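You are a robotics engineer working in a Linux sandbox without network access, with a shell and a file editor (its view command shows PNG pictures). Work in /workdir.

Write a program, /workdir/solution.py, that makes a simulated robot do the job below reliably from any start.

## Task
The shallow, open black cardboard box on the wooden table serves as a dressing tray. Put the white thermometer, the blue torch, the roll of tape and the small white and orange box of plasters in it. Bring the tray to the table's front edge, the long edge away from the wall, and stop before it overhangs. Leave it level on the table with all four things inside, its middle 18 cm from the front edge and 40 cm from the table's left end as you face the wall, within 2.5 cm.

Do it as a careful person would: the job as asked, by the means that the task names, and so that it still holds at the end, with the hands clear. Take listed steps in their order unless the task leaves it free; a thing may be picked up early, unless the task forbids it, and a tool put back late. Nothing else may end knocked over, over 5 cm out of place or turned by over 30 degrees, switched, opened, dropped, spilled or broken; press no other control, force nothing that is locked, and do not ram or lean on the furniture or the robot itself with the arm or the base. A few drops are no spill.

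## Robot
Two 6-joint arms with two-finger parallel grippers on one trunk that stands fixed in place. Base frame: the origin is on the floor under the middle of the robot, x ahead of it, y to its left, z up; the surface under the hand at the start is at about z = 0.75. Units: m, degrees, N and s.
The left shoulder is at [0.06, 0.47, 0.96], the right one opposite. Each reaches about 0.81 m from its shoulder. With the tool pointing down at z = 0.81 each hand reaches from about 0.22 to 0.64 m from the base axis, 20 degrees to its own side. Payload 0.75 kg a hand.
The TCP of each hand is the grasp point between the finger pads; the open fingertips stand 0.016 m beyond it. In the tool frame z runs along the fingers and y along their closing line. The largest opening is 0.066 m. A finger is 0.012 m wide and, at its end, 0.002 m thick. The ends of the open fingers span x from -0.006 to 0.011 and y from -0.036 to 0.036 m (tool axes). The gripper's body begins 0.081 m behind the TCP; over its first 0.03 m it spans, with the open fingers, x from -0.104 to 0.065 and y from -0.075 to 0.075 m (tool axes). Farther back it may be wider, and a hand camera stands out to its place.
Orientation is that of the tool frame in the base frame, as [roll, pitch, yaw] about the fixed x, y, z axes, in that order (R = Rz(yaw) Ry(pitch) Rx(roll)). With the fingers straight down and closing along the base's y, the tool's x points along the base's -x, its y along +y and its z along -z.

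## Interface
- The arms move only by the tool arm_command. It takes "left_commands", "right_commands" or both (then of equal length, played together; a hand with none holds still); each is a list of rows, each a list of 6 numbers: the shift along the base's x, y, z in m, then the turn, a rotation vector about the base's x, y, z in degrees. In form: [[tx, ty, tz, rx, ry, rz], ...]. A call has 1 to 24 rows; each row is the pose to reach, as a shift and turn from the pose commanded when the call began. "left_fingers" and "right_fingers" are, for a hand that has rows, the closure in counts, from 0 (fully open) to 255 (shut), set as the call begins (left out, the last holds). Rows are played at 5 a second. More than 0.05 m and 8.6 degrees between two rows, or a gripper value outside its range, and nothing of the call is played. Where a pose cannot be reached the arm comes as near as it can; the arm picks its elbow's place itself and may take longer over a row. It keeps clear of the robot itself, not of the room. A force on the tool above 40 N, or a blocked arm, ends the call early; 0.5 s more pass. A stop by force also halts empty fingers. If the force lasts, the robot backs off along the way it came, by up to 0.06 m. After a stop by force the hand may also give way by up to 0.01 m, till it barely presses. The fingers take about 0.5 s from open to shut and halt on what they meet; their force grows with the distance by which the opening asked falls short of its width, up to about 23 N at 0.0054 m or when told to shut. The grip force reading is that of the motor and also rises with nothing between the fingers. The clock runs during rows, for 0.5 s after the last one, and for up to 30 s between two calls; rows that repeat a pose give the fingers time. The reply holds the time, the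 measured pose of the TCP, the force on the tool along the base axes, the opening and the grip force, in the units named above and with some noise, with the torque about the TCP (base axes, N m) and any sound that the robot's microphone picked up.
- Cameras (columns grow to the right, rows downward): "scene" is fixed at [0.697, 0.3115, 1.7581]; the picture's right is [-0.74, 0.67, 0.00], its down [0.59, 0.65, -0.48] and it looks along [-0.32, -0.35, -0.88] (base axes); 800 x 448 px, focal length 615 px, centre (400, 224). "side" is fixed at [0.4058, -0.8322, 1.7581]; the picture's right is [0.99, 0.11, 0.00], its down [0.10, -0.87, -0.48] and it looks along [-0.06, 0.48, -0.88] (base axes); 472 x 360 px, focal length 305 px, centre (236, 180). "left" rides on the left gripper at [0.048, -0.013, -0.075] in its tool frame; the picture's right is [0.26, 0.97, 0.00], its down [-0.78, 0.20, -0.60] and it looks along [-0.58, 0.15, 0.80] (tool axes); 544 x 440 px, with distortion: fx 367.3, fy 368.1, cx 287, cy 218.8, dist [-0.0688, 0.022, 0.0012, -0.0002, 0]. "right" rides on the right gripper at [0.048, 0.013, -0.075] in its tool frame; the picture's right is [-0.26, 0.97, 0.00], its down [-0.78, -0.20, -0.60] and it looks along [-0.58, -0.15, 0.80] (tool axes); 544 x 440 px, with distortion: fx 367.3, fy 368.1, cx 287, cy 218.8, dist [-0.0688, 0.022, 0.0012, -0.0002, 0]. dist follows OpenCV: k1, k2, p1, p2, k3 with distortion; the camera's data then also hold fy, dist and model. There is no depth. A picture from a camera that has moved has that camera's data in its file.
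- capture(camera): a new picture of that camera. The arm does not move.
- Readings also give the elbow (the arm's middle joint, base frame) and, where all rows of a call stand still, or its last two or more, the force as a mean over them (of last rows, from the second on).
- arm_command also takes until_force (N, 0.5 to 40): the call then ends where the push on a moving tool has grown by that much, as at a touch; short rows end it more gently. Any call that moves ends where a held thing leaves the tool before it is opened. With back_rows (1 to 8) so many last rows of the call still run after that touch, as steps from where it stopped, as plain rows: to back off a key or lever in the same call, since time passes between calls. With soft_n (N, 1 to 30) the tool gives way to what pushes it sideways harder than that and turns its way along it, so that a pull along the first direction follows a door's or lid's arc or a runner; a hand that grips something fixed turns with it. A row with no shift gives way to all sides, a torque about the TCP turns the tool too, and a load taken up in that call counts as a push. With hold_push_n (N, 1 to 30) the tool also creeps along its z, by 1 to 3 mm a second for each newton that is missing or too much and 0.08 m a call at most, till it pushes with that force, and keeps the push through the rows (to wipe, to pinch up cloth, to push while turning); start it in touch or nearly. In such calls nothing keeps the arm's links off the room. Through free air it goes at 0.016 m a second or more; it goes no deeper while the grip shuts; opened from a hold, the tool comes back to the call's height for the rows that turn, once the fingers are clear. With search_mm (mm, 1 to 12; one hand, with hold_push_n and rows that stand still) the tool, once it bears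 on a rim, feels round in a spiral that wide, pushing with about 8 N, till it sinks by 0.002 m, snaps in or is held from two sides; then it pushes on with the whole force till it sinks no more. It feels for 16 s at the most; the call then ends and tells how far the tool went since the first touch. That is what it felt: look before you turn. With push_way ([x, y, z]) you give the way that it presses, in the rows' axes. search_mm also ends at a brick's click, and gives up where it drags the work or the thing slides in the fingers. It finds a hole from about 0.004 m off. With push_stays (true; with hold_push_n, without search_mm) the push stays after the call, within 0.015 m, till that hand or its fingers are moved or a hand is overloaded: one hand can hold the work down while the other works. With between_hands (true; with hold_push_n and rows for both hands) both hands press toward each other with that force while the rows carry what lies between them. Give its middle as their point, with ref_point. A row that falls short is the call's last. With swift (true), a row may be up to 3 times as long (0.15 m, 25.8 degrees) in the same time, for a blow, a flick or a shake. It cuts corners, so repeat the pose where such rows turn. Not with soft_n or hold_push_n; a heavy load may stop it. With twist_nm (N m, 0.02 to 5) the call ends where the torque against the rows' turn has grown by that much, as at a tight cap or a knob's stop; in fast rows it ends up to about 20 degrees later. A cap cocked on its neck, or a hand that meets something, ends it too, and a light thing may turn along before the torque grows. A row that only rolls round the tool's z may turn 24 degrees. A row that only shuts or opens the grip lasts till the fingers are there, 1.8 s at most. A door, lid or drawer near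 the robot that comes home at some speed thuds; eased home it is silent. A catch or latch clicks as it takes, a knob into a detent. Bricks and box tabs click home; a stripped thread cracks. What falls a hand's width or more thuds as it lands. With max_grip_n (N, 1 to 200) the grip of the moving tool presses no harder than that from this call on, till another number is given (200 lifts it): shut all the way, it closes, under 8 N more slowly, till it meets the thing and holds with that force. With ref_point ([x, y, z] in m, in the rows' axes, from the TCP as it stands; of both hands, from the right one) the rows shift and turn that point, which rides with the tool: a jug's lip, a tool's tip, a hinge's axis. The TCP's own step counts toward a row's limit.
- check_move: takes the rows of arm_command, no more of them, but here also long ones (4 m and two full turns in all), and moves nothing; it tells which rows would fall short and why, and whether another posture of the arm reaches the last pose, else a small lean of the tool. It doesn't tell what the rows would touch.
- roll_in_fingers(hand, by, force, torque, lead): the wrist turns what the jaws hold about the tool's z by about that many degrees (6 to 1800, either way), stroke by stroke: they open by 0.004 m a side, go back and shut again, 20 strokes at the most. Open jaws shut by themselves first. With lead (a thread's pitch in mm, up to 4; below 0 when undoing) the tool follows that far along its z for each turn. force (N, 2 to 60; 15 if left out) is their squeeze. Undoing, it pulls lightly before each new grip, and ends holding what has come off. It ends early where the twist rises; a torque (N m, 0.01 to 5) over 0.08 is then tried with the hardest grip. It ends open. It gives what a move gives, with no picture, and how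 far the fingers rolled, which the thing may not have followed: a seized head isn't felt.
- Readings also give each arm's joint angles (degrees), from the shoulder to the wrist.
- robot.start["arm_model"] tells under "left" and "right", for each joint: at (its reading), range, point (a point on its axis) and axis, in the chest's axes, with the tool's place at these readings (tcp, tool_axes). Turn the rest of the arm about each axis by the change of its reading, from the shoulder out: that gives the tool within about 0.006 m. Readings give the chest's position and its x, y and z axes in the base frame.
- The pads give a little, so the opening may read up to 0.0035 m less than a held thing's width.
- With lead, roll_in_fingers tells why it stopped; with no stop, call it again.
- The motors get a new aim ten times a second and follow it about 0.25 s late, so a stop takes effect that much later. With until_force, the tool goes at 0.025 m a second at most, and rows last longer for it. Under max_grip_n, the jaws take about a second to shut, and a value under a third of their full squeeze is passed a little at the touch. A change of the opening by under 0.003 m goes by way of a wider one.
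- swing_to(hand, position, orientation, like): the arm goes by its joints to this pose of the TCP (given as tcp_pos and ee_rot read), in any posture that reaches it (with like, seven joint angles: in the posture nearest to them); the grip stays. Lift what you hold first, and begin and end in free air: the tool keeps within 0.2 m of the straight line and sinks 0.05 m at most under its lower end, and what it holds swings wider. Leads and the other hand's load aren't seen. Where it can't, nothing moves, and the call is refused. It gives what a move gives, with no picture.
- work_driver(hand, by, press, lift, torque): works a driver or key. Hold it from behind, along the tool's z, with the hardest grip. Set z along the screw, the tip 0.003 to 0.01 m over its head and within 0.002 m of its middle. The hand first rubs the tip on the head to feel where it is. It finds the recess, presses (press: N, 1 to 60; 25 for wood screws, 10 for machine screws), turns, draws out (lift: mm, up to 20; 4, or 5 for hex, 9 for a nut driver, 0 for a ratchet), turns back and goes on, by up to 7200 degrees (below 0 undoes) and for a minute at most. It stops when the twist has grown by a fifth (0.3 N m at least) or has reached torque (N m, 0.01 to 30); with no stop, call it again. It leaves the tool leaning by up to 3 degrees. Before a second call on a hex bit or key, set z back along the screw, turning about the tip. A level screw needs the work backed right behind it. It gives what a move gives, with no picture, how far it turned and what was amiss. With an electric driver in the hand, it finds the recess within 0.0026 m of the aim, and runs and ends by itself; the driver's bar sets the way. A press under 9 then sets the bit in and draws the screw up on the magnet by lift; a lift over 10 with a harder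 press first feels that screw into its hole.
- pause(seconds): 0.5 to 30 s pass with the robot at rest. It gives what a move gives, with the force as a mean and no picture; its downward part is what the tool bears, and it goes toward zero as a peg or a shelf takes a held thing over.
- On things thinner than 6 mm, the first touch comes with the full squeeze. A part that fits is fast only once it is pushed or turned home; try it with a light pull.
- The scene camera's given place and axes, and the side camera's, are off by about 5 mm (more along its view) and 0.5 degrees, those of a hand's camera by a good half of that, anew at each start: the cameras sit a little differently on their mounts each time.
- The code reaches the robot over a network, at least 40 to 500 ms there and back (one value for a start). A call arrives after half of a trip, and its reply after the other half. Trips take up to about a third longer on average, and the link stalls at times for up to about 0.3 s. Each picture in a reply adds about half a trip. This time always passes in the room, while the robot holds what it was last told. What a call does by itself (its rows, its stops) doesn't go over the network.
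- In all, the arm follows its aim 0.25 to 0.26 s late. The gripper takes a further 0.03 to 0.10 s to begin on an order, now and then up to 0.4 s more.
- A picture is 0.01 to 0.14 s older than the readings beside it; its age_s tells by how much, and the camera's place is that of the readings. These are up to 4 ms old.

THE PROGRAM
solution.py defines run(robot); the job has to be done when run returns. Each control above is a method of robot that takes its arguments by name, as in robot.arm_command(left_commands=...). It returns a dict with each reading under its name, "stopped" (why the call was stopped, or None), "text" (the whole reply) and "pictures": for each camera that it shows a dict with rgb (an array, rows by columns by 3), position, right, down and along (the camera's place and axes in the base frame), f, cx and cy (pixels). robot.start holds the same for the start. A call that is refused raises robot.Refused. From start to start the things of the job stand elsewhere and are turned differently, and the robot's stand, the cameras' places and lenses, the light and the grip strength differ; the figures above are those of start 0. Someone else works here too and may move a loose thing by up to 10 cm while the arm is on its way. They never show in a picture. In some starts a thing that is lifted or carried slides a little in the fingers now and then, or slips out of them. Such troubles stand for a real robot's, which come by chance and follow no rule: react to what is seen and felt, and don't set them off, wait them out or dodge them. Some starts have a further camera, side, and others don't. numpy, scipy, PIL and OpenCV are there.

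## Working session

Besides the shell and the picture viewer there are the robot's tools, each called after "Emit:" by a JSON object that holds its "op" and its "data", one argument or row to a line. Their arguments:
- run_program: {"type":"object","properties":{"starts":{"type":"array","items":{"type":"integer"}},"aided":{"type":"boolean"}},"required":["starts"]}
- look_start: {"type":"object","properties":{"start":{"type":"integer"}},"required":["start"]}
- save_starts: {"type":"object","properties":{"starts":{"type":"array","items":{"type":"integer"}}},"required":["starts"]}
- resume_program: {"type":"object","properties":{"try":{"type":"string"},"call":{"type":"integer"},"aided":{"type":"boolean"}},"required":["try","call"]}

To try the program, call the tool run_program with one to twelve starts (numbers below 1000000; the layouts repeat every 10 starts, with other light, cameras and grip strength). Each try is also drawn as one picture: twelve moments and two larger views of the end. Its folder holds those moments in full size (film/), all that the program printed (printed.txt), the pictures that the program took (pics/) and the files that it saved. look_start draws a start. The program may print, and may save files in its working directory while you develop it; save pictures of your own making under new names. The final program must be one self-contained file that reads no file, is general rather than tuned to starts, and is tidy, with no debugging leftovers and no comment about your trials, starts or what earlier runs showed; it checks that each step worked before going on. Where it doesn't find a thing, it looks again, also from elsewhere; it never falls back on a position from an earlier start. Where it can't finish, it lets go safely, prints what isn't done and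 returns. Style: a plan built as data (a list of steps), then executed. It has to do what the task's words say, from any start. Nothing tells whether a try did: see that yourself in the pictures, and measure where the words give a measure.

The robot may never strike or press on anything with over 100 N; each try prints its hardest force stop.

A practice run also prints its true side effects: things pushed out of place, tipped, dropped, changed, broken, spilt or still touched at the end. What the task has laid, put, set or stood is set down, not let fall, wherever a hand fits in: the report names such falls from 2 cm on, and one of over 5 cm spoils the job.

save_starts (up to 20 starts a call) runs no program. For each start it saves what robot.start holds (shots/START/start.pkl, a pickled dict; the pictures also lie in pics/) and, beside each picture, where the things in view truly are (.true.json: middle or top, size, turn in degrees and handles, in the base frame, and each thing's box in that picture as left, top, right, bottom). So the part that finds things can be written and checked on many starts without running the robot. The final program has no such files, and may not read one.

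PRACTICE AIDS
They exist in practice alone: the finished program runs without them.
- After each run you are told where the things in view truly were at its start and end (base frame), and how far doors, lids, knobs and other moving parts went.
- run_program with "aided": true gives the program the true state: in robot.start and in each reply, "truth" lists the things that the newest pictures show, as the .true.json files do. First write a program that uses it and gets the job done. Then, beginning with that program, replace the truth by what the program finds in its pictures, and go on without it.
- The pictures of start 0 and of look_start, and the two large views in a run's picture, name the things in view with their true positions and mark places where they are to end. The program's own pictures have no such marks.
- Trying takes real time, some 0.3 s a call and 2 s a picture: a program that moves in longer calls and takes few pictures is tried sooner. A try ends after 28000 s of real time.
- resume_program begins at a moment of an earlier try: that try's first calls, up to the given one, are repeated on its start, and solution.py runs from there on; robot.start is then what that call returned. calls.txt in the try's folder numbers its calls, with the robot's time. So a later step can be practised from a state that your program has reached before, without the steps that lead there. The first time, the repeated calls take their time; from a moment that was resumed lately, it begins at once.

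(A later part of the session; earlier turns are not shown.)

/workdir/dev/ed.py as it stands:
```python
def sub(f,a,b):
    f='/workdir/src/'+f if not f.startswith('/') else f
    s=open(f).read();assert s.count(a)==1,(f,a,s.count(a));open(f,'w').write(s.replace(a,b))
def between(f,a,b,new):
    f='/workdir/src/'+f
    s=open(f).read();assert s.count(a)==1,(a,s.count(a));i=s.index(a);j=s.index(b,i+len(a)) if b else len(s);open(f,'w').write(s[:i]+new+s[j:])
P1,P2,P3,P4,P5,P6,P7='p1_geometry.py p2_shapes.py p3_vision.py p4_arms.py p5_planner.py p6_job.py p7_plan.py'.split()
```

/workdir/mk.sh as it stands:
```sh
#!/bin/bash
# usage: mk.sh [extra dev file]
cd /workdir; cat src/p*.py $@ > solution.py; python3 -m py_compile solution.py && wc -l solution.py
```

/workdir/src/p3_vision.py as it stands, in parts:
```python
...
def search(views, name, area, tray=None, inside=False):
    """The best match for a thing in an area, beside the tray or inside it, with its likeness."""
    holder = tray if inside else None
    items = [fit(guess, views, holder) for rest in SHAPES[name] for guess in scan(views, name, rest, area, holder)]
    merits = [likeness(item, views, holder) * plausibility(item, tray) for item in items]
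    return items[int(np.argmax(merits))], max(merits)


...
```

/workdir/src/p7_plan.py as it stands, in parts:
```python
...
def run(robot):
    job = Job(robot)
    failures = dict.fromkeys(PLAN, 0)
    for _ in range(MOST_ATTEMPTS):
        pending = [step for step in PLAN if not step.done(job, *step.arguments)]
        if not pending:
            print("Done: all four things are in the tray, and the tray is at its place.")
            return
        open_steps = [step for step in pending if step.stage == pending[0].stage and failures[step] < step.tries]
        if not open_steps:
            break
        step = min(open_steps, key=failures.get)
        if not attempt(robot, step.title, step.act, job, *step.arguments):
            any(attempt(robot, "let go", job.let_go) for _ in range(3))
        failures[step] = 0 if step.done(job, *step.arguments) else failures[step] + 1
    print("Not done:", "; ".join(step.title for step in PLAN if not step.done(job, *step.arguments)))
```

```bash
cd /workdir && grep -v ' mv ' runs/010_start18/log.txt | cut -c1-170; grep -n -B8 STOPPED runs/010_start18/log.txt | cut -c1-170
```

```text
   0.0 #0 > survey
  20.2 #20      search 10 tray/leve(482,97,90) 0.90
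  20.2 #20      search 10 therm/lyin(287,-331,86) 0.94
  20.2 #20      search 10 torch/lyin(267,348,128) 0.78
  20.2 #20      search 10 tape/lyin(380,-290,6) 0.52
  20.2 #20      search 10 plast/stan(348,-119,88) 0.93
  20.2 #20 > find tape
  45.3 #30    rec0 [10, 11, 12, 13] tray/leve(484,98,90) -> tray/leve(484,99,90) 0.88 true(485,90,792,-90,t0)
  45.3 #30      search 4 tape/lyin(376,-290,-8) 0.60
  45.3 #30      search 4 tape/lyin*(549,28,0) 0.00
  45.3 #30    plan right relay_zone c0.0 al-17 h-2 pit-2/-0 gap15/7 therm/lyin(285,2,89) tilt1 lift0
  45.3 #30 > aim thermometer
  60.1 #36    rec1 [14, 15] tray/leve(484,98,90) -> tray/leve(482,99,90) 0.89 true(485,90,792,-90,t0)
  60.1 #36    rec2 [14] therm/lyin(287,-332,86) -> therm/lyin(288,-335,86) 0.90 true(287,-335,755,85,t0)
  62.0 #37    fingers r 50 -> 48.9 N 0.1
  67.2 #42    rec3 [16] therm/lyin(288,-335,86) -> therm/lyin(287,-339,86) 0.00 true(287,-335,755,85,t0)
  67.2 #42 > take thermometer
  72.0 #48    lower left 5.0 err [1.9 0.5 5.1] 0.6 F [ 7.  2. -4.]
  76.2 #49    fingers r 0 -> 18.6 N 15.3
  78.5 #50 > set_down thermometer
  84.0 #53    rec4 [17] tray/leve(484,98,90) -> tray/leve(482,99,90) 0.87 true(485,90,792,-90,t0)
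  84.0 #53    held expected [288.6   0.5 892.7] 89 true(289,1,896,88,t2)
  97.4 #67    lower left 0.6 err [0.3 0.7 0.6] 0.3 F [-3. -5.  4.]
  98.7 #68    fingers r 35 -> 34.6 N 0.0
 103.2 #70 > check_landing thermometer right
 104.6 #71    fingers r 66 -> 66.1 N 0.0
 107.2 #75    rec5 [18, 19] therm/lyin(285,3,89) -> therm/lyin(285,4,89) 0.91 true(286,3,755,89,t0)
 107.2 #75    plan left tray_zone c0.2 al-12 h-2 pit7/0 gap15/9 therm/lyin*(480,160,132) tilt1 lift0
 107.2 #75 > aim thermometer
 119.7 #81    rec6 [20, 21] tray/leve(484,98,90) -> tray/leve(485,98,90) 0.83 true(485,90,792,-90,t0)
 119.7 #81    rec7 [20] therm/lyin(285,4,89) -> therm/lyin(287,5,89) 0.90 true(286,3,755,89,t0)
 121.5 #82    fingers l 50 -> 50.0 N 0.0
 126.9 #87    rec8 [22] therm/lyin(287,5,89) -> therm/lyin(287,4,89) 0.00 true(286,3,755,89,t0)
 126.9 #87 > take thermometer
 133.4 #95    lower left 5.7 err [ 1.3 -0.2  5.8] 0.9 F [-2.  4. 20.]
 137.9 #96    fingers l 0 -> 18.5 N 15.3
 141.4 #98 > set_down thermometer
 145.9 #101    rec9 [23] tray/leve(484,98,90) -> tray/leve(485,98,90) 0.90 true(485,90,792,-90,t0)
 145.9 #101    held expected [477.4 154.8 910.7] 132 true(476,146,912,131,t3)
 159.9 #116    lower left 1.5 err [ 1.4 -0.8  1.5] 0.6 F [ 5. -4.  4.]
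 161.3 #117    fingers l 37 -> 37.7 N 0.0
 165.6 #119 > check_landing thermometer left
 166.9 #120    fingers l 66 -> 65.7 N 0.1
 169.7 #124    rec10 [24, 25] therm/lyin*(481,159,132) -> therm/lyin*(478,159,132) 0.80 true(480,150,759,131,t0)
 169.7 #124    plan left tray_zone c0.9 al-12 h8 pit-18/0 gap12/8 torch/lyin*(487,50,-80) tilt1 lift0
 169.7 #124 > aim torch
 175.1 #128    rec11 [26, 27] tray/leve(484,98,90) -> tray/leve(485,96,91) 0.93 true(485,90,792,-90,t0)
 175.1 #128    rec12 [26] torch/lyin(267,349,128) -> torch/lyin(266,349,128) 0.84 true(273,341,767,128,t2)
 176.7 #129    fingers l 54 -> 54.1 N 0.1
 181.9 #134    rec13 [28] torch/lyin(266,349,128) -> torch/lyin(268,347,128) 0.82 true(273,341,767,128,t2)
 181.9 #134 > take torch
 188.9 #142    lower left 0.4 err [-0.2 -0.7  0.4] 0.2 F [-6.  4.  7.]
 192.1 #143    fingers l 0 -> 28.2 N 18.6
 192.1 #144 STOPPED stopped in row 10 (left hand): the held thing left the tool; the commanded pose is now the measured one
 195.1 #144 TROUBLE put the torch in the tray a move was stopped (stopped in row 10 (left hand): the held thing left the tool; the commanded pose is now the measured one)
 195.1 #144 > let_go
 198.5 #146    fingers l 54 -> 54.8 N 0.0
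 198.5 #146 > find torch
 199.8 #147    fingers l 66 -> 65.7 N 0.0
 210.7 #156    rec14 [29, 30, 31, 32] tray/leve(484,98,90) -> tray/leve(484,98,91) 0.86 true(485,90,792,-90,t0)
 210.7 #156      search 4 torch/lyin(278,315,118) 0.72
 210.7 #156      search 4 torch/lyin*(425,104,-106) 0.00
 210.7 #156    plan right relay_zone c0.0 al0 h7 pit-1/-0 gap15/10 tape/lyin(252,-12,-146) tilt0 lift0
 210.7 #156 > aim tape
 222.3 #161    rec15 [33, 34] tray/leve(484,98,90) -> tray/leve(482,99,90) 0.87 true(485,90,792,-90,t0)
 222.3 #161    rec16 [33] tape/lyin(376,-290,-8) -> tape/lyin(375,-291,-9) 0.86 true(375,-293,762,-126,t0)
 223.7 #162    fingers r 66 -> 66.1 N 0.1
 228.7 #167    rec17 [35] tape/lyin(375,-291,-9) -> tape/lyin(376,-293,-9) 0.86 true(375,-293,762,-126,t0)
 228.7 #167 > take tape
 234.9 #174    lower left 0.6 err [ 1.4 -0.1  0.6] 0.3 F [2. 2. 7.]
 238.9 #175    fingers r 0 -> 34.4 N 16.3
 242.2 #177 > set_down tape
 253.7 #182    rec18 [36] tray/leve(484,98,90) -> tray/leve(481,99,90) 0.83 true(485,90,792,-90,t0)
 253.7 #182    held expected [252.6 -10.6 897.2] -146 true(252,-10,900,98,t0)
 267.0 #196    lower left 0.3 err [0.4 1.4 0.3] 0.5 F [-2. -3.  4.]
 268.4 #197    fingers r 55 -> 55.2 N 0.0
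 272.9 #199 > check_landing tape right
 274.3 #200    fingers r 66 -> 65.9 N 0.0
 276.8 #204    rec19 [37, 38] tape/lyin(252,-10,-145) -> tape/lyin(254,-5,-146) 0.74 true(253,-6,762,98,t0)
 276.8 #204    plan left tray_zone c0.4 al0 h8 pit7/0 gap13/7 tape/lyin*(464,112,-152) tilt2 lift0
 276.8 #204 > aim tape
 288.2 #209    rec20 [39, 40] tray/leve(484,98,90) -> tray/leve(484,96,90) 0.78 true(485,90,792,-90,t0)
 288.2 #209    rec21 [39] tape/lyin(254,-5,-146) -> tape/lyin(254,-2,-147) 0.80 true(253,-6,762,98,t0)
 289.6 #210    fingers l 63 -> 62.9 N 0.1
 294.6 #215    rec22 [41] tape/lyin(254,-2,-147) -> tape/lyin(255,-1,-148) 0.76 true(253,-6,762,98,t0)
 294.6 #215 > take tape
 300.0 #221    lower left -1.0 err [-1.   2.1 -1. ] 0.3 F [-3. 10.  6.]
 304.0 #222    fingers l 0 -> 34.8 N 15.5
 307.6 #224 > set_down tape
 311.9 #227    rec23 [42] tray/leve(484,98,90) -> tray/leve(484,97,90) 0.91 true(485,90,792,-90,t0)
 311.9 #227    held expected [463.9 107.9 918. ] -152 true(464,102,919,94,t4)
 324.8 #241    lower left -1.0 err [ 0.3 -0.7 -1. ] 0.3 F [-2.  2.  3.]
 326.0 #242    fingers l 50 -> 49.6 N 0.0
 330.3 #244 > check_landing tape left
 331.7 #245    fingers l 66 -> 65.7 N 0.1
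 334.4 #249      search 2 tape/lyin*(475,113,2) 0.24
 334.4 #249    rec24 [43, 44] tape/lyin*(464,111,-153) -> tape/lyin*(464,114,-153) 0.19 true(466,105,766,94,t0)
 334.4 #249      search 2 tape/on e(357,-36,89) 0.31
 341.9 #254      search 4 tape/lyin*(465,113,-14) 0.42
 341.9 #254    rec25 [43, 44, 45, 46] tape/lyin*(464,111,-153) -> tape/lyin*(464,113,-151) 0.37 true(466,105,766,94,t0)
 341.9 #254    plan right tray_zone c0.6 al2 h71 pit30/-0 gap14/14 plast/stan*(467,21,55) tilt0 lift1
 341.9 #254 > aim plasters
 347.8 #258    rec26 [47, 48] tray/leve(484,98,90) -> tray/leve(484,99,90) 0.87 true(485,90,792,-90,t0)
 347.8 #258    rec27 [47] plast/stan(349,-118,87) -> plast/stan(350,-122,87) 0.77 true(350,-124,802,87,t0)
 349.9 #259    fingers r 52 -> 52.1 N 0.1
 354.3 #264    rec28 [49] plast/stan(350,-122,87) -> plast/stan(352,-121,88) 0.71 true(350,-124,802,87,t0)
 354.3 #264 > take plasters
 362.1 #273    lower left 1.2 err [0.7 1.2 1.2] 0.4 F [ 1. -1.  5.]
 366.0 #274    fingers r 0 -> 25.0 N 9.6
 369.6 #276 > set_down plasters
 373.3 #279    rec29 [50] tray/leve(484,98,90) -> tray/leve(483,99,90) 0.91 true(485,90,792,-90,t0)
 373.3 #279    held expected [462.6  11.9 950. ] 55 true(460,8,951,54,t3)
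 387.3 #294    lower left -1.1 err [-1.2 -0.4 -1.1] 0.5 F [-13. -16.   2.]
 388.6 #295    fingers r 53 -> 53.2 N 0.1
 391.7 #297 > check_landing plasters right
 393.1 #298    fingers r 66 -> 65.9 N 0.0
 396.2 #302    rec30 [51, 52] plast/stan*(466,21,56) -> plast/stan*(463,22,56) 0.77 true(464,18,806,55,t0)
 396.2 #302    plan left tray_zone c5.7 al-35 h9 pit8/-1 gap14/11 torch/lyin*(483,72,-176) tilt19 lift11
 396.2 #302 > aim torch
 408.6 #307    rec31 [53, 54] tray/leve(484,98,90) -> tray/leve(484,96,90) 0.93 true(485,90,792,-90,t0)
 408.6 #307    rec32 [53] torch/lyin(278,315,118) -> torch/lyin(279,314,118) 0.90 true(284,307,767,117,t3)
 410.2 #308    fingers l 59 -> 58.1 N 0.0
 415.4 #313    rec33 [55] torch/lyin(279,314,118) -> torch/lyin(281,313,117) 0.31 true(284,307,767,117,t3)
 415.4 #313 > take torch
 421.5 #320    lower left -0.7 err [-2.5 -0.3 -0.7] 0.5 F [-3.  1.  8.]
 424.7 #321    fingers l 0 -> 28.5 N 17.1
 428.1 #323 > set_down torch
 433.0 #326    rec34 [56] tray/leve(484,98,90) -> tray/leve(485,97,90) 0.80 true(485,90,792,-90,t0)
 433.0 #326    held expected [484.1  79.3 914.9] -175 true(486,69,911,-175,t17)
 445.5 #339    lower left -2.0 err [-0.4 -0.2 -2. ] 0.1 F [ 1. -1.  3.]
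 446.8 #340    fingers l 51 -> 51.4 N 0.1
 451.0 #342 > check_landing torch left
 452.3 #343    fingers l 66 -> 66.3 N 0.1
 455.2 #347      search 2 torch/lyin*(483,69,-175) 0.36
 455.2 #347    rec35 [57, 58] torch/lyin*(482,72,-176) -> torch/lyin*(483,69,-176) 0.37 true(488,62,771,-175,t3)
 455.2 #347 > measure_tray
 464.9 #356    rec36 [59, 60, 61, 62] tray/leve(484,98,90) -> tray/leve(485,100,90) 0.87 true(485,90,792,-90,t0)
 464.9 #356    tray miss 178 goal [329.9  10.5 750. ]
 464.9 #356    pull c-0.1 left [411.3  69.9 823.6] [-154.7  -89.     0. ]
 464.9 #356    pull c2.2 right [411.1  98.1 823.7] [-154.7  -89.     0. ]
 471.2 #358    fingers l 28 -> 28.1 N 0.0
 480.4 #364    rec37 [63] tray/leve(485,100,90) -> tray/leve(485,97,90) 0.85 true(485,90,792,-90,t0)
 486.7 #371    lower left 2.3 err [ 1.7 -1.7  2.3] 0.6 F [ 3. -3.  5.]
 489.6 #372    fingers l 0 -> 2.3 N 19.8
 505.1 #383    fingers l 28 -> 28.7 N 0.0
 508.6 #385 > measure_tray
 511.3 #387    fingers l 66 -> 65.6 N 0.0
 524.1 #397    rec38 [64, 65, 66, 67] tray/leve(330,11,90) -> tray/leve(326,10,91) 0.83 true(327,4,792,-90,t0)
 524.1 #397    tray miss 4 goal [329.9  10.5 750. ]
 524.1 #397 > withdraw
 527.7 #401    rec39 [68, 69] tray/leve(326,10,91) -> tray/leve(326,10,91) 0.95 true(327,4,792,-90,t0)
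 527.7 #401    rec40 [68, 69] therm/lyin*(321,71,132) -> therm/lyin*(321,72,130) 0.61 true(322,66,759,132,t0)
 527.7 #401      search 2 torch/lyin*(329,-17,-176) 0.40
 527.7 #401    rec41 [68, 69] torch/lyin*(326,-20,-176) -> torch/lyin*(330,-20,-172) 0.34 true(330,-24,771,-175,t3)
 527.7 #401      search 2 tape/lyin*(307,25,-2) 0.56
 527.7 #401    rec42 [68, 69] tape/lyin*(306,25,-150) -> tape/lyin*(307,25,-152) 0.51 true(308,19,766,94,t0)
 527.7 #401    rec43 [68, 69] plast/stan*(305,-67,56) -> plast/stan*(309,-69,47) 0.87 true(310,-76,806,47,t0)
134-            mv l [279. 333. 794.] err [ 0.  -0.5  0.2] 0.3 F [ 3. -3.  7.] w54.1 [ 34.  19.   0. 125.  -1.  55. -14.]
135-            mv l [279. 333. 788.] err [-0.7  1.2 -1.1] 0.2 F [ 1. -3.  7.] w54.1 [ 33.  20.   0. 125.  -1.  54. -13.]
136-            mv l [279. 333. 783.] err [0.2 1.4 0.2] 0.2 F [ 2. -1.  6.] w54.1 [ 33.  21.   0. 125.  -2.  54. -13.]
137-            mv l [279. 333. 779.] err [-1.   1.2 -0.9] 0.3 F [-3.  3.  6.] w54.1 [ 33.  22.   0. 125.  -2.  53. -13.]
138-            mv l [279. 333. 777.] err [-1.1  1.1  0.2] 0.4 F [-5.  5.  6.] w54.1 [ 34.  22.   0. 125.  -2.  53. -13.]
139-            mv l [279. 333. 775.] err [-0.2 -0.7  0.4] 0.2 F [-6.  4.  7.] w54.1 [ 34.  22.   0. 125.  -1.  52. -13.]
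140- 188.9 #142    lower left 0.4 err [-0.2 -0.7  0.4] 0.2 F [-6.  4.  7.]
141- 192.1 #143    fingers l 0 -> 28.2 N 18.6
142: 192.1 #144 STOPPED stopped in row 10 (left hand): the held thing left the tool; the commanded pose is now the measured one
```

View /workdir/runs/010_start18/film.png

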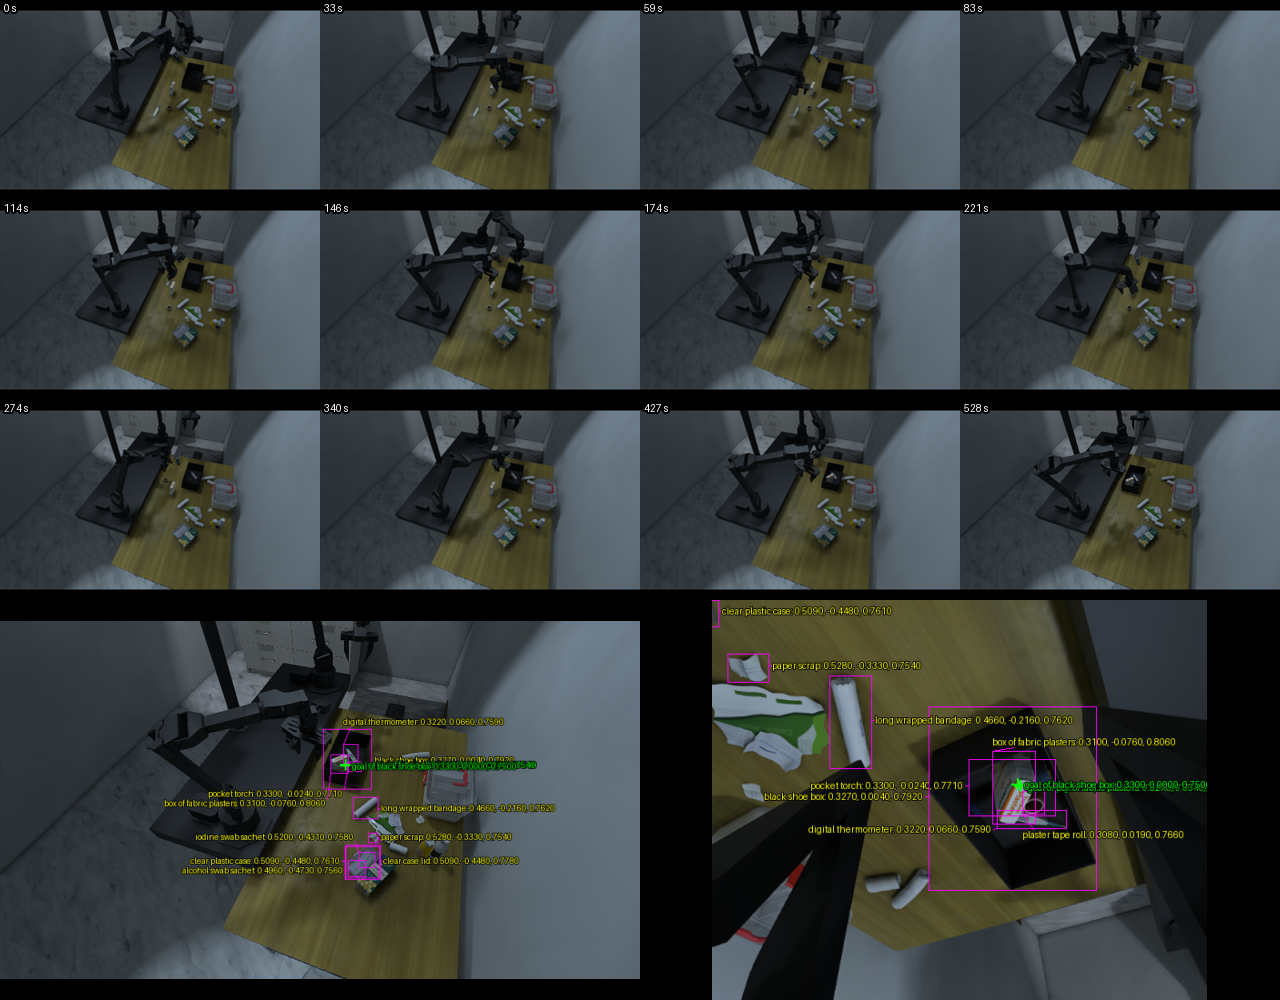

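```bash
cd /workdir/dev && python3 - <<'EOF'
from ed import *
sub(P7,"step = min(open_steps, key=failures.get)","step = min(open_steps, key=lambda step: failures[step] // 2)")
EOF
cd ..; ./mk.sh dev/dbg.py
```

```text
1483 solution.py
```

Emit:
{"op": "run_program", "data": {
  "starts": [10,11,12,13,14,15,16,17,19],
  "aided": true
}}

```text
start 10: the program ran to its end; ended at 390 s after 263 calls; force stops 0; side effects: none; picture: runs/011_start10/film.png
truly, at the start (base frame, m): digital thermometer middle [0.372, -0.186, 0.755], turned 177.0 degrees; shoe box top [0.523, -0.001, 0.754], turned -90.0 degrees; pocket torch middle [0.283, 0.115, 0.767], turned -118.0 degrees; plaster tape roll middle [0.387, -0.095, 0.762], turned -108.0 degrees; box of fabric plasters middle [0.291, -0.017, 0.802], turned 36.0 degrees; black shoe box middle [0.523, -0.001, 0.792], turned -90.0 degrees; table front strip top [0.372, -0.2, 0.75], turned -90.0 degrees; thermometer button middle [0.425, -0.188, 0.762], slid to -0.0 (shut 0.0, open 0.001); long wrapped bandage middle [0.566, -0.216, 0.762]; long gauze roll middle [0.718, 0.14, 0.763]; paper scrap middle [0.628, -0.333, 0.754]
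truly, at the end (base frame, m): digital thermometer middle [0.419, -0.037, 0.759], turned 86.0 degrees; shoe box top [0.422, 0.009, 0.754], turned -90.0 degrees; pocket torch middle [0.422, 0.061, 0.771], turned 1.0 degrees; plaster tape roll middle [0.462, -0.012, 0.766], turned -140.0 degrees; box of fabric plasters middle [0.389, -0.064, 0.806], turned 86.0 degrees; black shoe box middle [0.422, 0.009, 0.792], turned -90.0 degrees; table front strip top [0.372, -0.2, 0.75], turned -90.0 degrees; torch switch middle [0.424, 0.06, 0.788], slid to 0.0 (shut 0.0, open 0.008); long wrapped bandage middle [0.566, -0.216, 0.762]
truly, parts that move: thermometer button slides from 0 (shut) to 1 (open) mm: -0 at the start, -0 to -0 on the way, -0 at the end; torch switch slides from 0 (shut) to 8 (open) mm: 0 at the start, 0 to 0 on the way, 0 at the end; clear case lid turns from 0 (shut) to 95 (open) degrees: -0 at the start, -0 to -0 on the way, -0 at the end; red latch turns from 0 (shut) to 70 (open) degrees: 0 at the start, 0 to 0 on the way, 0 at the end; first-aid box lid turns from 0 (shut) to 90 (open) degrees: -0 at the start, -0 to -0 on the way, -0 at the end
Done: all four things are in the tray, and the tray is at its place.

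start 11: the program ran to its end; ended at 496 s after 319 calls; force stops 0; side effects: none; picture: runs/011_start11/film.png
truly, at the start (base frame, m): digital thermometer middle [0.3, -0.264, 0.755], turned -127.0 degrees; shoe box top [0.474, 0.073, 0.754], turned -90.0 degrees; pocket torch middle [0.404, 0.301, 0.767], turned 135.0 degrees; plaster tape roll middle [0.258, -0.093, 0.762], turned -3.0 degrees; box of fabric plasters middle [0.342, 0.07, 0.802], turned 46.0 degrees; black shoe box middle [0.474, 0.073, 0.792], turned -90.0 degrees; table front strip top [0.272, -0.15, 0.75], turned -90.0 degrees; thermometer button middle [0.333, -0.221, 0.762], slid to -0.0 (shut 0.0, open 0.001); torch switch middle [0.402, 0.303, 0.784], slid to 0.0 (shut 0.0, open 0.008); long wrapped bandage middle [0.466, -0.166, 0.762]; red latch middle [0.66, -0.013, 0.848], turned to 0.0 degrees (shut 0.0, open 70.0); torn foil wrapper middle [0.562, -0.219, 0.753]; paper scrap middle [0.528, -0.283, 0.754]; long gauze roll middle [0.619, 0.19, 0.763]; torn paper sleeve middle [0.591, -0.186, 0.754]
truly, at the end (base frame, m): digital thermometer middle [0.325, 0.116, 0.759], turned 136.0 degrees; shoe box top [0.331, 0.054, 0.754], turned -90.0 degrees; pocket torch middle [0.333, 0.048, 0.771], turned 139.0 degrees; plaster tape roll middle [0.371, 0.128, 0.766], turned 121.0 degrees; box of fabric plasters middle [0.31, -0.024, 0.806], turned 54.0 degrees; black shoe box middle [0.331, 0.054, 0.792], turned -90.0 degrees; table front strip top [0.272, -0.15, 0.75], turned -90.0 degrees; long wrapped bandage middle [0.466, -0.166, 0.762]; clear case lid middle [0.509, -0.398, 0.778], turned to -0.0 degrees (shut 0.0, open 95.0); torch switch middle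 [0.331, 0.05, 0.788], slid to -0.0 (shut 0.0, open 0.008); thermometer button middle [0.364, 0.079, 0.766], slid to -0.0 (shut 0.0, open 0.001); alcohol swab sachet middle [0.496, -0.423, 0.756]; paper scrap middle [0.528, -0.283, 0.754]; clear plastic case middle [0.509, -0.398, 0.761], turned -118.0 degrees; iodine swab sachet middle [0.52, -0.381, 0.758]; alcohol swab sachet middle [0.525, -0.375, 0.756]
truly, parts that move: thermometer button slides from 0 (shut) to 1 (open) mm: -0 at the start, -0 to -0 on the way, -0 at the end; torch switch slides from 0 (shut) to 8 (open) mm: 0 at the start, 0 to 0 on the way, -0 at the end; red latch turns from 0 (shut) to 70 (open) degrees: 0 at the start, 0 to 0 on the way, 0 at the end; clear case lid turns from 0 (shut) to 95 (open) degrees: -0 at the start, -0 to -0 on the way, -0 at the end; first-aid box lid turns from 0 (shut) to 90 (open) degrees: -0 at the start, -0 to -0 on the way, -0 at the end; red carry handle turns from 0 (shut) to 90 (open) degrees: -0 at the start, -0 to -0 on the way, -0 at the end; carton flap turns from 0 (shut) to 88 (open) degrees: -0 at the start, -0 to -0 on the way, -0 at the end
Done: all four things are in the tray, and the tray is at its place.

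start 12: the program ran to its end; ended at 400 s after 251 calls; force stops 0; side effects: none; picture: runs/011_start12/film.png
truly, at the start (base frame, m): digital thermometer middle [0.325, -0.171, 0.755], turned 47.0 degrees; shoe box top [0.568, -0.042, 0.754], turned -90.0 degrees; pocket torch middle [0.337, 0.243, 0.767], turned -111.0 degrees; plaster tape roll middle [0.453, -0.098, 0.762], turned -149.0 degrees; box of fabric plasters middle [0.282, -0.061, 0.802], turned -92.0 degrees; black shoe box middle [0.568, -0.042, 0.792], turned -90.0 degrees; table front strip top [0.372, -0.25, 0.75], turned -90.0 degrees; torch switch middle [0.336, 0.241, 0.784], slid to 0.0 (shut 0.0, open 0.008); long wrapped bandage middle [0.566, -0.266, 0.762]; torn foil wrapper middle [0.662, -0.319, 0.753]; paper scrap middle [0.628, -0.383, 0.754]; red latch middle [0.76, -0.113, 0.848], turned to 0.0 degrees (shut 0.0, open 70.0); torn paper sleeve middle [0.691, -0.286, 0.754]; long gauze roll middle [0.718, 0.09, 0.763]
truly, at the end (base frame, m): digital thermometer middle [0.431, -0.1, 0.759], turned 90.0 degrees; shoe box top [0.426, -0.046, 0.754], turned -89.0 degrees; pocket torch middle [0.436, 0.01, 0.771], turned 128.0 degrees; plaster tape roll middle [0.472, -0.098, 0.766], turned -149.0 degrees; box of fabric plasters middle [0.398, -0.122, 0.806], turned -94.0 degrees; black shoe box middle [0.426, -0.046, 0.792], turned -89.0 degrees; table front strip top [0.372, -0.25, 0.75], turned -90.0 degrees; torch switch middle [0.434, 0.011, 0.788], slid to 0.0 (shut 0.0, open 0.008); long wrapped bandage middle [0.566, -0.266, 0.762]
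truly, parts that move: torch switch slides from 0 (shut) to 8 (open) mm: 0 at the start, 0 to 0 on the way, 0 at the end; red latch turns from 0 (shut) to 70 (open) degrees: 0 at the start, 0 to 0 on the way, 0 at the end; thermometer button slides from 0 (shut) to 1 (open) mm: -0 at the start, -0 to -0 on the way, -0 at the end; clear case lid turns from 0 (shut) to 95 (open) degrees: -0 at the start, -0 to -0 on the way, -0 at the end; first-aid box lid turns from 0 (shut) to 90 (open) degrees: -0 at the start, -0 to -0 on the way, -0 at the end; red carry handle turns from 0 (shut) to 90 (open) degrees: -0 at the start, -0 to -0 on the way, -0 at the end
Done: all four things are in the tray, and the tray is at its place.

start 13: the program ran to its end; ended at 417 s after 259 calls; force stops 0; side effects: none; picture: runs/011_start13/film.png
truly, at the start (base frame, m): digital thermometer middle [0.363, -0.321, 0.755], turned 71.0 degrees; shoe box top [0.518, -0.009, 0.754], turned -90.0 degrees; pocket torch middle [0.365, 0.244, 0.767], turned -86.0 degrees; plaster tape roll middle [0.399, -0.089, 0.762], turned 48.0 degrees; box of fabric plasters middle [0.268, 0.045, 0.802], turned -29.0 degrees; black shoe box middle [0.518, -0.009, 0.792], turned -90.0 degrees; table front strip top [0.322, -0.25, 0.75], turned -90.0 degrees; torch switch middle [0.365, 0.241, 0.784], slid to 0.0 (shut 0.0, open 0.008); thermometer button middle [0.345, -0.371, 0.762], slid to -0.0 (shut 0.0, open 0.001); long wrapped bandage middle [0.516, -0.266, 0.762]; long gauze roll middle [0.668, 0.09, 0.763]; short gauze roll middle [0.702, 0.042, 0.764]
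truly, at the end (base frame, m): digital thermometer middle [0.359, -0.091, 0.759], turned 86.0 degrees; shoe box top [0.371, -0.047, 0.754], turned -90.0 degrees; pocket torch middle [0.379, 0.002, 0.771], turned -54.0 degrees; plaster tape roll middle [0.396, -0.085, 0.766], turned 90.0 degrees; box of fabric plasters middle [0.402, 0.031, 0.806], turned -54.0 degrees; black shoe box middle [0.371, -0.047, 0.792], turned -90.0 degrees; table front strip top [0.322, -0.25, 0.75], turned -90.0 degrees; long wrapped bandage middle [0.516, -0.266, 0.762]; torch switch middle [0.38, 0.0, 0.788], slid to -0.0 (shut 0.0, open 0.008)
truly, parts that move: torch switch slides from 0 (shut) to 8 (open) mm: 0 at the start, 0 to 0 on the way, -0 at the end; thermometer button slides from 0 (shut) to 1 (open) mm: -0 at the start, -0 to -0 on the way, -0 at the end; red latch turns from 0 (shut) to 70 (open) degrees: 0 at the start, 0 to 0 on the way, 0 at the end; clear case lid turns from 0 (shut) to 95 (open) degrees: -0 at the start, -0 to -0 on the way, -0 at the end; first-aid box lid turns from 0 (shut) to 90 (open) degrees: -0 at the start, -0 to -0 on the way, -0 at the end; red carry handle turns from 0 (shut) to 90 (open) degrees: -0 at the start, -0 to -0 on the way, -0 at the end
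Done: all four things are in the tray, and the tray is at its place.

start 14: the program ran to its end; ended at 378 s after 270 calls; force stops 0; side effects: none; picture: runs/011_start14/film.png
truly, at the start (base frame, m): digital thermometer middle [0.365, -0.127, 0.755], turned -11.0 degrees; shoe box top [0.52, 0.006, 0.754], turned -90.0 degrees; pocket torch middle [0.478, 0.215, 0.767], turned 59.0 degrees; plaster tape roll middle [0.484, -0.325, 0.762], turned 111.0 degrees; box of fabric plasters middle [0.289, -0.033, 0.802], turned -163.0 degrees; black shoe box middle [0.52, 0.006, 0.792], turned -90.0 degrees; table front strip top [0.372, -0.25, 0.75], turned -90.0 degrees; torch switch middle [0.479, 0.217, 0.784], slid to 0.0 (shut 0.0, open 0.008); long wrapped bandage middle [0.566, -0.266, 0.762]; torn foil wrapper middle [0.662, -0.319, 0.753]; paper scrap middle [0.628, -0.383, 0.754]; torn paper sleeve middle [0.691, -0.286, 0.754]; red latch middle [0.76, -0.113, 0.848], turned to 0.0 degrees (shut 0.0, open 70.0)
truly, at the end (base frame, m): digital thermometer middle [0.415, -0.099, 0.759], turned -115.0 degrees; shoe box top [0.425, -0.045, 0.754], turned -90.0 degrees; pocket torch middle [0.429, 0.009, 0.771], turned 133.0 degrees; plaster tape roll middle [0.446, -0.115, 0.766], turned 53.0 degrees; box of fabric plasters middle [0.393, -0.069, 0.806], turned -115.0 degrees; black shoe box middle [0.425, -0.045, 0.792], turned -90.0 degrees; table front strip top [0.372, -0.25, 0.75], turned -90.0 degrees; torch switch middle [0.428, 0.011, 0.788], slid to -0.0 (shut 0.0, open 0.008); long wrapped bandage middle [0.566, -0.266, 0.762]
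truly, parts that move: torch switch slides from 0 (shut) to 8 (open) mm: 0 at the start, 0 to 0 on the way, -0 at the end; red latch turns from 0 (shut) to 70 (open) degrees: 0 at the start, 0 to 0 on the way, 0 at the end; thermometer button slides from 0 (shut) to 1 (open) mm: -0 at the start, -0 to -0 on the way, -0 at the end; clear case lid turns from 0 (shut) to 95 (open) degrees: -0 at the start, -0 to -0 on the way, -0 at the end; first-aid box lid turns from 0 (shut) to 90 (open) degrees: -0 at the start, -0 to -0 on the way, -0 at the end; red carry handle turns from 0 (shut) to 90 (open) degrees: -0 at the start, -0 to -0 on the way, -0 at the end
Done: all four things are in the tray, and the tray is at its place.

start 15: the program ran to its end; ended at 391 s after 259 calls; force stops 0; side effects: none; picture: runs/011_start15/film.png
truly, at the start (base frame, m): digital thermometer middle [0.279, -0.281, 0.755], turned 131.0 degrees; shoe box top [0.489, 0.065, 0.754], turned -90.0 degrees; pocket torch middle [0.32, 0.071, 0.767], turned 17.0 degrees; plaster tape roll middle [0.388, -0.193, 0.762], turned 130.0 degrees; box of fabric plasters middle [0.406, -0.116, 0.802], turned -94.0 degrees; black shoe box middle [0.489, 0.065, 0.792], turned -90.0 degrees; table front strip top [0.322, -0.25, 0.75], turned -90.0 degrees; torch switch middle [0.322, 0.071, 0.784], slid to 0.0 (shut 0.0, open 0.008); thermometer button middle [0.315, -0.321, 0.762], slid to -0.0 (shut 0.0, open 0.001); long wrapped bandage middle [0.516, -0.266, 0.762]; long gauze roll middle [0.668, 0.09, 0.763]; red latch middle [0.71, -0.113, 0.848], turned to 0.0 degrees (shut 0.0, open 70.0)
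truly, at the end (base frame, m): digital thermometer middle [0.36, -0.092, 0.759], turned 87.0 degrees; shoe box top [0.373, -0.046, 0.754], turned -91.0 degrees; pocket torch middle [0.376, 0.005, 0.771], turned 137.0 degrees; plaster tape roll middle [0.398, -0.082, 0.766], turned 55.0 degrees; box of fabric plasters middle [0.326, -0.124, 0.806], turned -97.0 degrees; black shoe box middle [0.373, -0.046, 0.792], turned -91.0 degrees; table front strip top [0.322, -0.25, 0.75], turned -90.0 degrees; long wrapped bandage middle [0.516, -0.266, 0.762]; torch switch middle [0.374, 0.007, 0.788], slid to -0.0 (shut 0.0, open 0.008)
truly, parts that move: torch switch slides from 0 (shut) to 8 (open) mm: 0 at the start, 0 to 0 on the way, -0 at the end; thermometer button slides from 0 (shut) to 1 (open) mm: -0 at the start, -0 to -0 on the way, -0 at the end; red latch turns from 0 (shut) to 70 (open) degrees: 0 at the start, 0 to 0 on the way, 0 at the end; clear case lid turns from 0 (shut) to 95 (open) degrees: -0 at the start, -0 to -0 on the way, -0 at the end; first-aid box lid turns from 0 (shut) to 90 (open) degrees: -0 at the start, -0 to -0 on the way, -0 at the end; red carry handle turns from 0 (shut) to 90 (open) degrees: -0 at the start, -0 to -0 on the way, -0 at the end
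Done: all four things are in the tray, and the tray is at its place.

start 16: the program ran to its end; ended at 407 s after 297 calls; force stops 0; side effects: none; picture: runs/011_start16/film.png
truly, at the start (base frame, m): digital thermometer middle [0.275, -0.286, 0.755], turned -74.0 degrees; shoe box top [0.532, 0.069, 0.754], turned -90.0 degrees; pocket torch middle [0.397, 0.334, 0.767], turned -49.0 degrees; plaster tape roll middle [0.342, -0.053, 0.762], turned -61.0 degrees; box of fabric plasters middle [0.39, 0.101, 0.802], turned -37.0 degrees; black shoe box middle [0.532, 0.069, 0.792], turned -90.0 degrees; table front strip top [0.322, -0.15, 0.75], turned -90.0 degrees; thermometer button middle [0.26, -0.235, 0.762], slid to -0.0 (shut 0.0, open 0.001); long wrapped bandage middle [0.516, -0.166, 0.762]; torch switch middle [0.399, 0.332, 0.784], slid to 0.0 (shut 0.0, open 0.008); torn foil wrapper middle [0.612, -0.219, 0.753]; red latch middle [0.71, -0.013, 0.848], turned to 0.0 degrees (shut 0.0, open 70.0); paper scrap middle [0.578, -0.283, 0.754]; torn paper sleeve middle [0.641, -0.186, 0.754]
truly, at the end (base frame, m): digital thermometer middle [0.367, 0.114, 0.759], turned 124.0 degrees; shoe box top [0.372, 0.052, 0.754], turned -89.0 degrees; pocket torch middle [0.378, 0.038, 0.771], turned -55.0 degrees; plaster tape roll middle [0.415, 0.117, 0.766], turned 52.0 degrees; box of fabric plasters middle [0.35, 0.009, 0.806], turned -53.0 degrees; black shoe box middle [0.372, 0.052, 0.792], turned -89.0 degrees; table front strip top [0.322, -0.15, 0.75], turned -90.0 degrees; long wrapped bandage middle [0.516, -0.166, 0.762]; clear case lid middle [0.56, -0.398, 0.778], turned to -0.0 degrees (shut 0.0, open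 95.0); torch switch middle [0.379, 0.036, 0.788], slid to -0.0 (shut 0.0, open 0.008); thermometer button middle [0.397, 0.07, 0.766], slid to -0.0 (shut 0.0, open 0.001); alcohol swab sachet middle [0.546, -0.423, 0.756]; clear plastic case middle [0.559, -0.398, 0.761], turned -118.0 degrees; paper scrap middle [0.578, -0.283, 0.754]
truly, parts that move: thermometer button slides from 0 (shut) to 1 (open) mm: -0 at the start, -0 to -0 on the way, -0 at the end; torch switch slides from 0 (shut) to 8 (open) mm: 0 at the start, 0 to 0 on the way, -0 at the end; red latch turns from 0 (shut) to 70 (open) degrees: 0 at the start, 0 to 0 on the way, 0 at the end; clear case lid turns from 0 (shut) to 95 (open) degrees: -0 at the start, -0 to -0 on the way, -0 at the end; first-aid box lid turns from 0 (shut) to 90 (open) degrees: -0 at the start, -0 to -0 on the way, -0 at the end; red carry handle turns from 0 (shut) to 90 (open) degrees: -0 at the start, -0 to -0 on the way, -0 at the end
Done: all four things are in the tray, and the tray is at its place.

start 17: the program ran to its end; ended at 475 s after 353 calls; force stops 0; side effects: none; picture: runs/011_start17/film.png
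truly, at the start (base frame, m): digital thermometer middle [0.344, -0.143, 0.755], turned 177.0 degrees; shoe box top [0.516, 0.09, 0.754], turned -90.0 degrees; pocket torch middle [0.296, 0.142, 0.767], turned -17.0 degrees; plaster tape roll middle [0.442, -0.259, 0.762], turned 144.0 degrees; box of fabric plasters middle [0.313, 0.026, 0.802], turned 34.0 degrees; black shoe box middle [0.516, 0.09, 0.792], turned -90.0 degrees; table front strip top [0.322, -0.25, 0.75], turned -90.0 degrees; thermometer button middle [0.398, -0.146, 0.762], slid to -0.0 (shut 0.0, open 0.001); torch switch middle [0.299, 0.141, 0.784], slid to 0.0 (shut 0.0, open 0.008); long wrapped bandage middle [0.516, -0.266, 0.762]; torn foil wrapper middle [0.612, -0.319, 0.753]; paper scrap middle [0.578, -0.383, 0.754]; red latch middle [0.71, -0.113, 0.848], turned to 0.0 degrees (shut 0.0, open 70.0); torn paper sleeve middle [0.641, -0.286, 0.754]; clear case lid middle [0.559, -0.498, 0.778], turned to -0.0 degrees (shut 0.0, open 95.0); iodine swab sachet middle [0.57, -0.481, 0.758]
truly, at the end (base frame, m): digital thermometer middle [0.374, 0.005, 0.759], turned -91.0 degrees; shoe box top [0.373, -0.047, 0.754], turned -90.0 degrees; pocket torch middle [0.374, -0.092, 0.771], turned 0.0 degrees; plaster tape roll middle [0.411, 0.013, 0.766], turned 91.0 degrees; box of fabric plasters middle [0.345, 0.032, 0.806], turned 87.0 degrees; black shoe box middle [0.373, -0.047, 0.792], turned -90.0 degrees; table front strip top [0.322, -0.25, 0.75], turned -90.0 degrees; torch switch middle [0.376, -0.092, 0.788], slid to -0.0 (shut 0.0, open 0.008); long wrapped bandage middle [0.516, -0.266, 0.762]
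truly, parts that move: thermometer button slides from 0 (shut) to 1 (open) mm: -0 at the start, -0 to -0 on the way, -0 at the end; torch switch slides from 0 (shut) to 8 (open) mm: 0 at the start, 0 to 0 on the way, -0 at the end; red latch turns from 0 (shut) to 70 (open) degrees: 0 at the start, 0 to 0 on the way, 0 at the end; clear case lid turns from 0 (shut) to 95 (open) degrees: -0 at the start, -0 to -0 on the way, -0 at the end; first-aid box lid turns from 0 (shut) to 90 (open) degrees: -0 at the start, -0 to -0 on the way, -0 at the end; red carry handle turns from 0 (shut) to 90 (open) degrees: -0 at the start, -0 to -0 on the way, -0 at the end
Done: all four things are in the tray, and the tray is at its place.

start 19: the program ran to its end; ended at 467 s after 302 calls; force stops 0; side effects: none; picture: runs/011_start19/film.png
truly, at the start (base frame, m): digital thermometer middle [0.227, -0.346, 0.755], turned -114.0 degrees; shoe box top [0.501, -0.013, 0.754], turned -90.0 degrees; pocket torch middle [0.3, 0.24, 0.767], turned 38.0 degrees; plaster tape roll middle [0.43, -0.351, 0.762], turned -177.0 degrees; box of fabric plasters middle [0.211, -0.023, 0.802], turned 88.0 degrees; black shoe box middle [0.501, -0.013, 0.792], turned -90.0 degrees; table front strip top [0.322, -0.3, 0.75], turned -90.0 degrees; torch switch middle [0.302, 0.242, 0.784], slid to 0.0 (shut 0.0, open 0.008); long wrapped bandage middle [0.516, -0.316, 0.762]; torn foil wrapper middle [0.612, -0.369, 0.753]; paper scrap middle [0.578, -0.433, 0.754]; red latch middle [0.71, -0.163, 0.848], turned to 0.0 degrees (shut 0.0, open 70.0); torn paper sleeve middle [0.641, -0.336, 0.754]
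truly, at the end (base frame, m): digital thermometer middle [0.366, -0.132, 0.759], turned 88.0 degrees; shoe box top [0.371, -0.097, 0.754], turned -90.0 degrees; pocket torch middle [0.394, -0.048, 0.771], turned -66.0 degrees; plaster tape roll middle [0.41, -0.15, 0.766], turned -135.0 degrees; box of fabric plasters middle [0.344, -0.027, 0.806], turned 112.0 degrees; black shoe box middle [0.371, -0.097, 0.792], turned -90.0 degrees; table front strip top [0.322, -0.3, 0.75], turned -90.0 degrees; long wrapped bandage middle [0.516, -0.316, 0.762]
truly, parts that move: torch switch slides from 0 (shut) to 8 (open) mm: 0 at the start, 0 to 0 on the way, -0 at the end; red latch turns from 0 (shut) to 70 (open) degrees: 0 at the start, 0 to 0 on the way, 0 at the end; thermometer button slides from 0 (shut) to 1 (open) mm: -0 at the start, -0 to -0 on the way, -0 at the end; clear case lid turns from 0 (shut) to 95 (open) degrees: -0 at the start, -0 to -0 on the way, -0 at the end; first-aid box lid turns from 0 (shut) to 90 (open) degrees: -0 at the start, -0 to -0 on the way, -0 at the end; red carry handle turns from 0 (shut) to 90 (open) degrees: -0 at the start, -0 to -0 on the way, -0 at the end
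Done: all four things are in the tray, and the tray is at its place.
```

```bash
cd /workdir/dev && cat > summ.py <<'EOF'
import sys,re,glob,numpy as np
for d in sorted(sum((glob.glob('/workdir/runs/'+a) for a in sys.argv[1:]),[])):
    L=[l for l in open(d+'/log.txt') if ' mv ' not in l];o=[];cur=''
    for l in L:
        t=l[:6].strip();m=re.search(r'> (\w+) ?(\w*)',l[6:14+30]) if re.match(r'\s*[\d.]+ #\d+ >',l) else None
        if m:
            cur=m[1][:4]+':'+m[2][:5]
            if m[1] in('find','let_go'): o.append(f'[{t} {m[1]} {m[2]}]')
        elif 'STOPPED' in l or 'TROUBLE' in l or 'SOUND' in l: o.append('!!'+l.strip()[:150])
        elif ' plan ' in l:
            m=re.search(r'plan (\w)\w+ (\w)\w+ c([\d.-]+).* (\w+)/',l[:l.index('(')]);o.append(f'{m[4][:3]}{m[1].upper()}{"r" if m[2]=="r" else ""}{m[3]}')
        elif 'lower left' in l:
            v=float(re.search(r'left (\S+)',l)[1])
            if v>6.5 or v<-3: o.append(f'<{cur} left {v}>')
        elif 'held expected' in l and 'true' in l:
            e=np.array(re.search(r'\[(.*?)\]',l)[1].split(),float);T=re.search(r'true\((.*?),t(\d+)',l);tr=np.array(T[1].split(',')[:3],float)
            if np.linalg.norm(e-tr)>14 and 'old' not in l: o.append(f'<{cur} held off {(tr-e).round()} t{T[2]}>')
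        elif 'tray miss' in l: o.append('miss'+re.search(r'miss (\d+)',l)[1])
        elif re.search(r'rec\d+ ',l) and 'true' in l and 'old' not in l:
            m=re.search(r'(rec\d+) .*? (\w+)/\S+?\((\S+?),(\S+?),\S+ -> \w+/(\S+?)\((\S+?),(\S+?),\S+ ([\d.]+) true\((\S+?),(\S+?),',l)
            if not m: continue
            a,b,c=(np.array([m[i],m[i+1]],float) for i in(3,6,9))
            if np.linalg.norm(a-c)>20: o.append(f'<{m[1]} {m[2]} moved {np.linalg.norm(a-c):.0f}>')
            if np.linalg.norm(b-c)>14: o.append(f'<{m[1]} {m[2]} {m[5]} err {np.linalg.norm(b-c):.0f} m{m[8]}>')
    print(d.split('/')[-1][4:],' '.join(o))
EOF
python3 summ.py '011_*'
```

```text
start10 theR1.2 torL1.3 tapR1.9 plaR0.6 miss101 miss6
start11 theRr0.1 <take:therm left 7.5> theL0.1 torL0.6 tapL0.7 plaR0.6 miss144 miss1
start12 theR2.9 torL6.1 tapR2.4 plaR0.8 miss143 miss2
start13 theR0.9 torL1.6 tapR1.5 plaL0.9 miss150 miss3
start14 theR2.1 <rec2 therm moved 67> <rec2 therm lyin err 67 m0.00> theR2.2 <rec4 therm moved 67> theR2.2 torL1.5 tapR2.1 plaR1.0 miss109 miss1 <rec29 therm lyin* err 32 m0.46>
start15 theR2.5 torL0.3 tapR2.8 plaR1.1 <set_:plast left -3.2> miss156 miss2
start16 theRr0.1 theL0.5 torL1.8 tapL0.7 plaL1.1 miss160 miss2
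start17 theRr0.8 theL1.1 torL2.1 tapRr0.9 tapL0.4 plaL0.4 miss197 miss2
start19 [24.5 find tape] [97.9 find plasters] theR2.1 torL1.3 tapR1.2 plaL2.6 miss152 miss3
```

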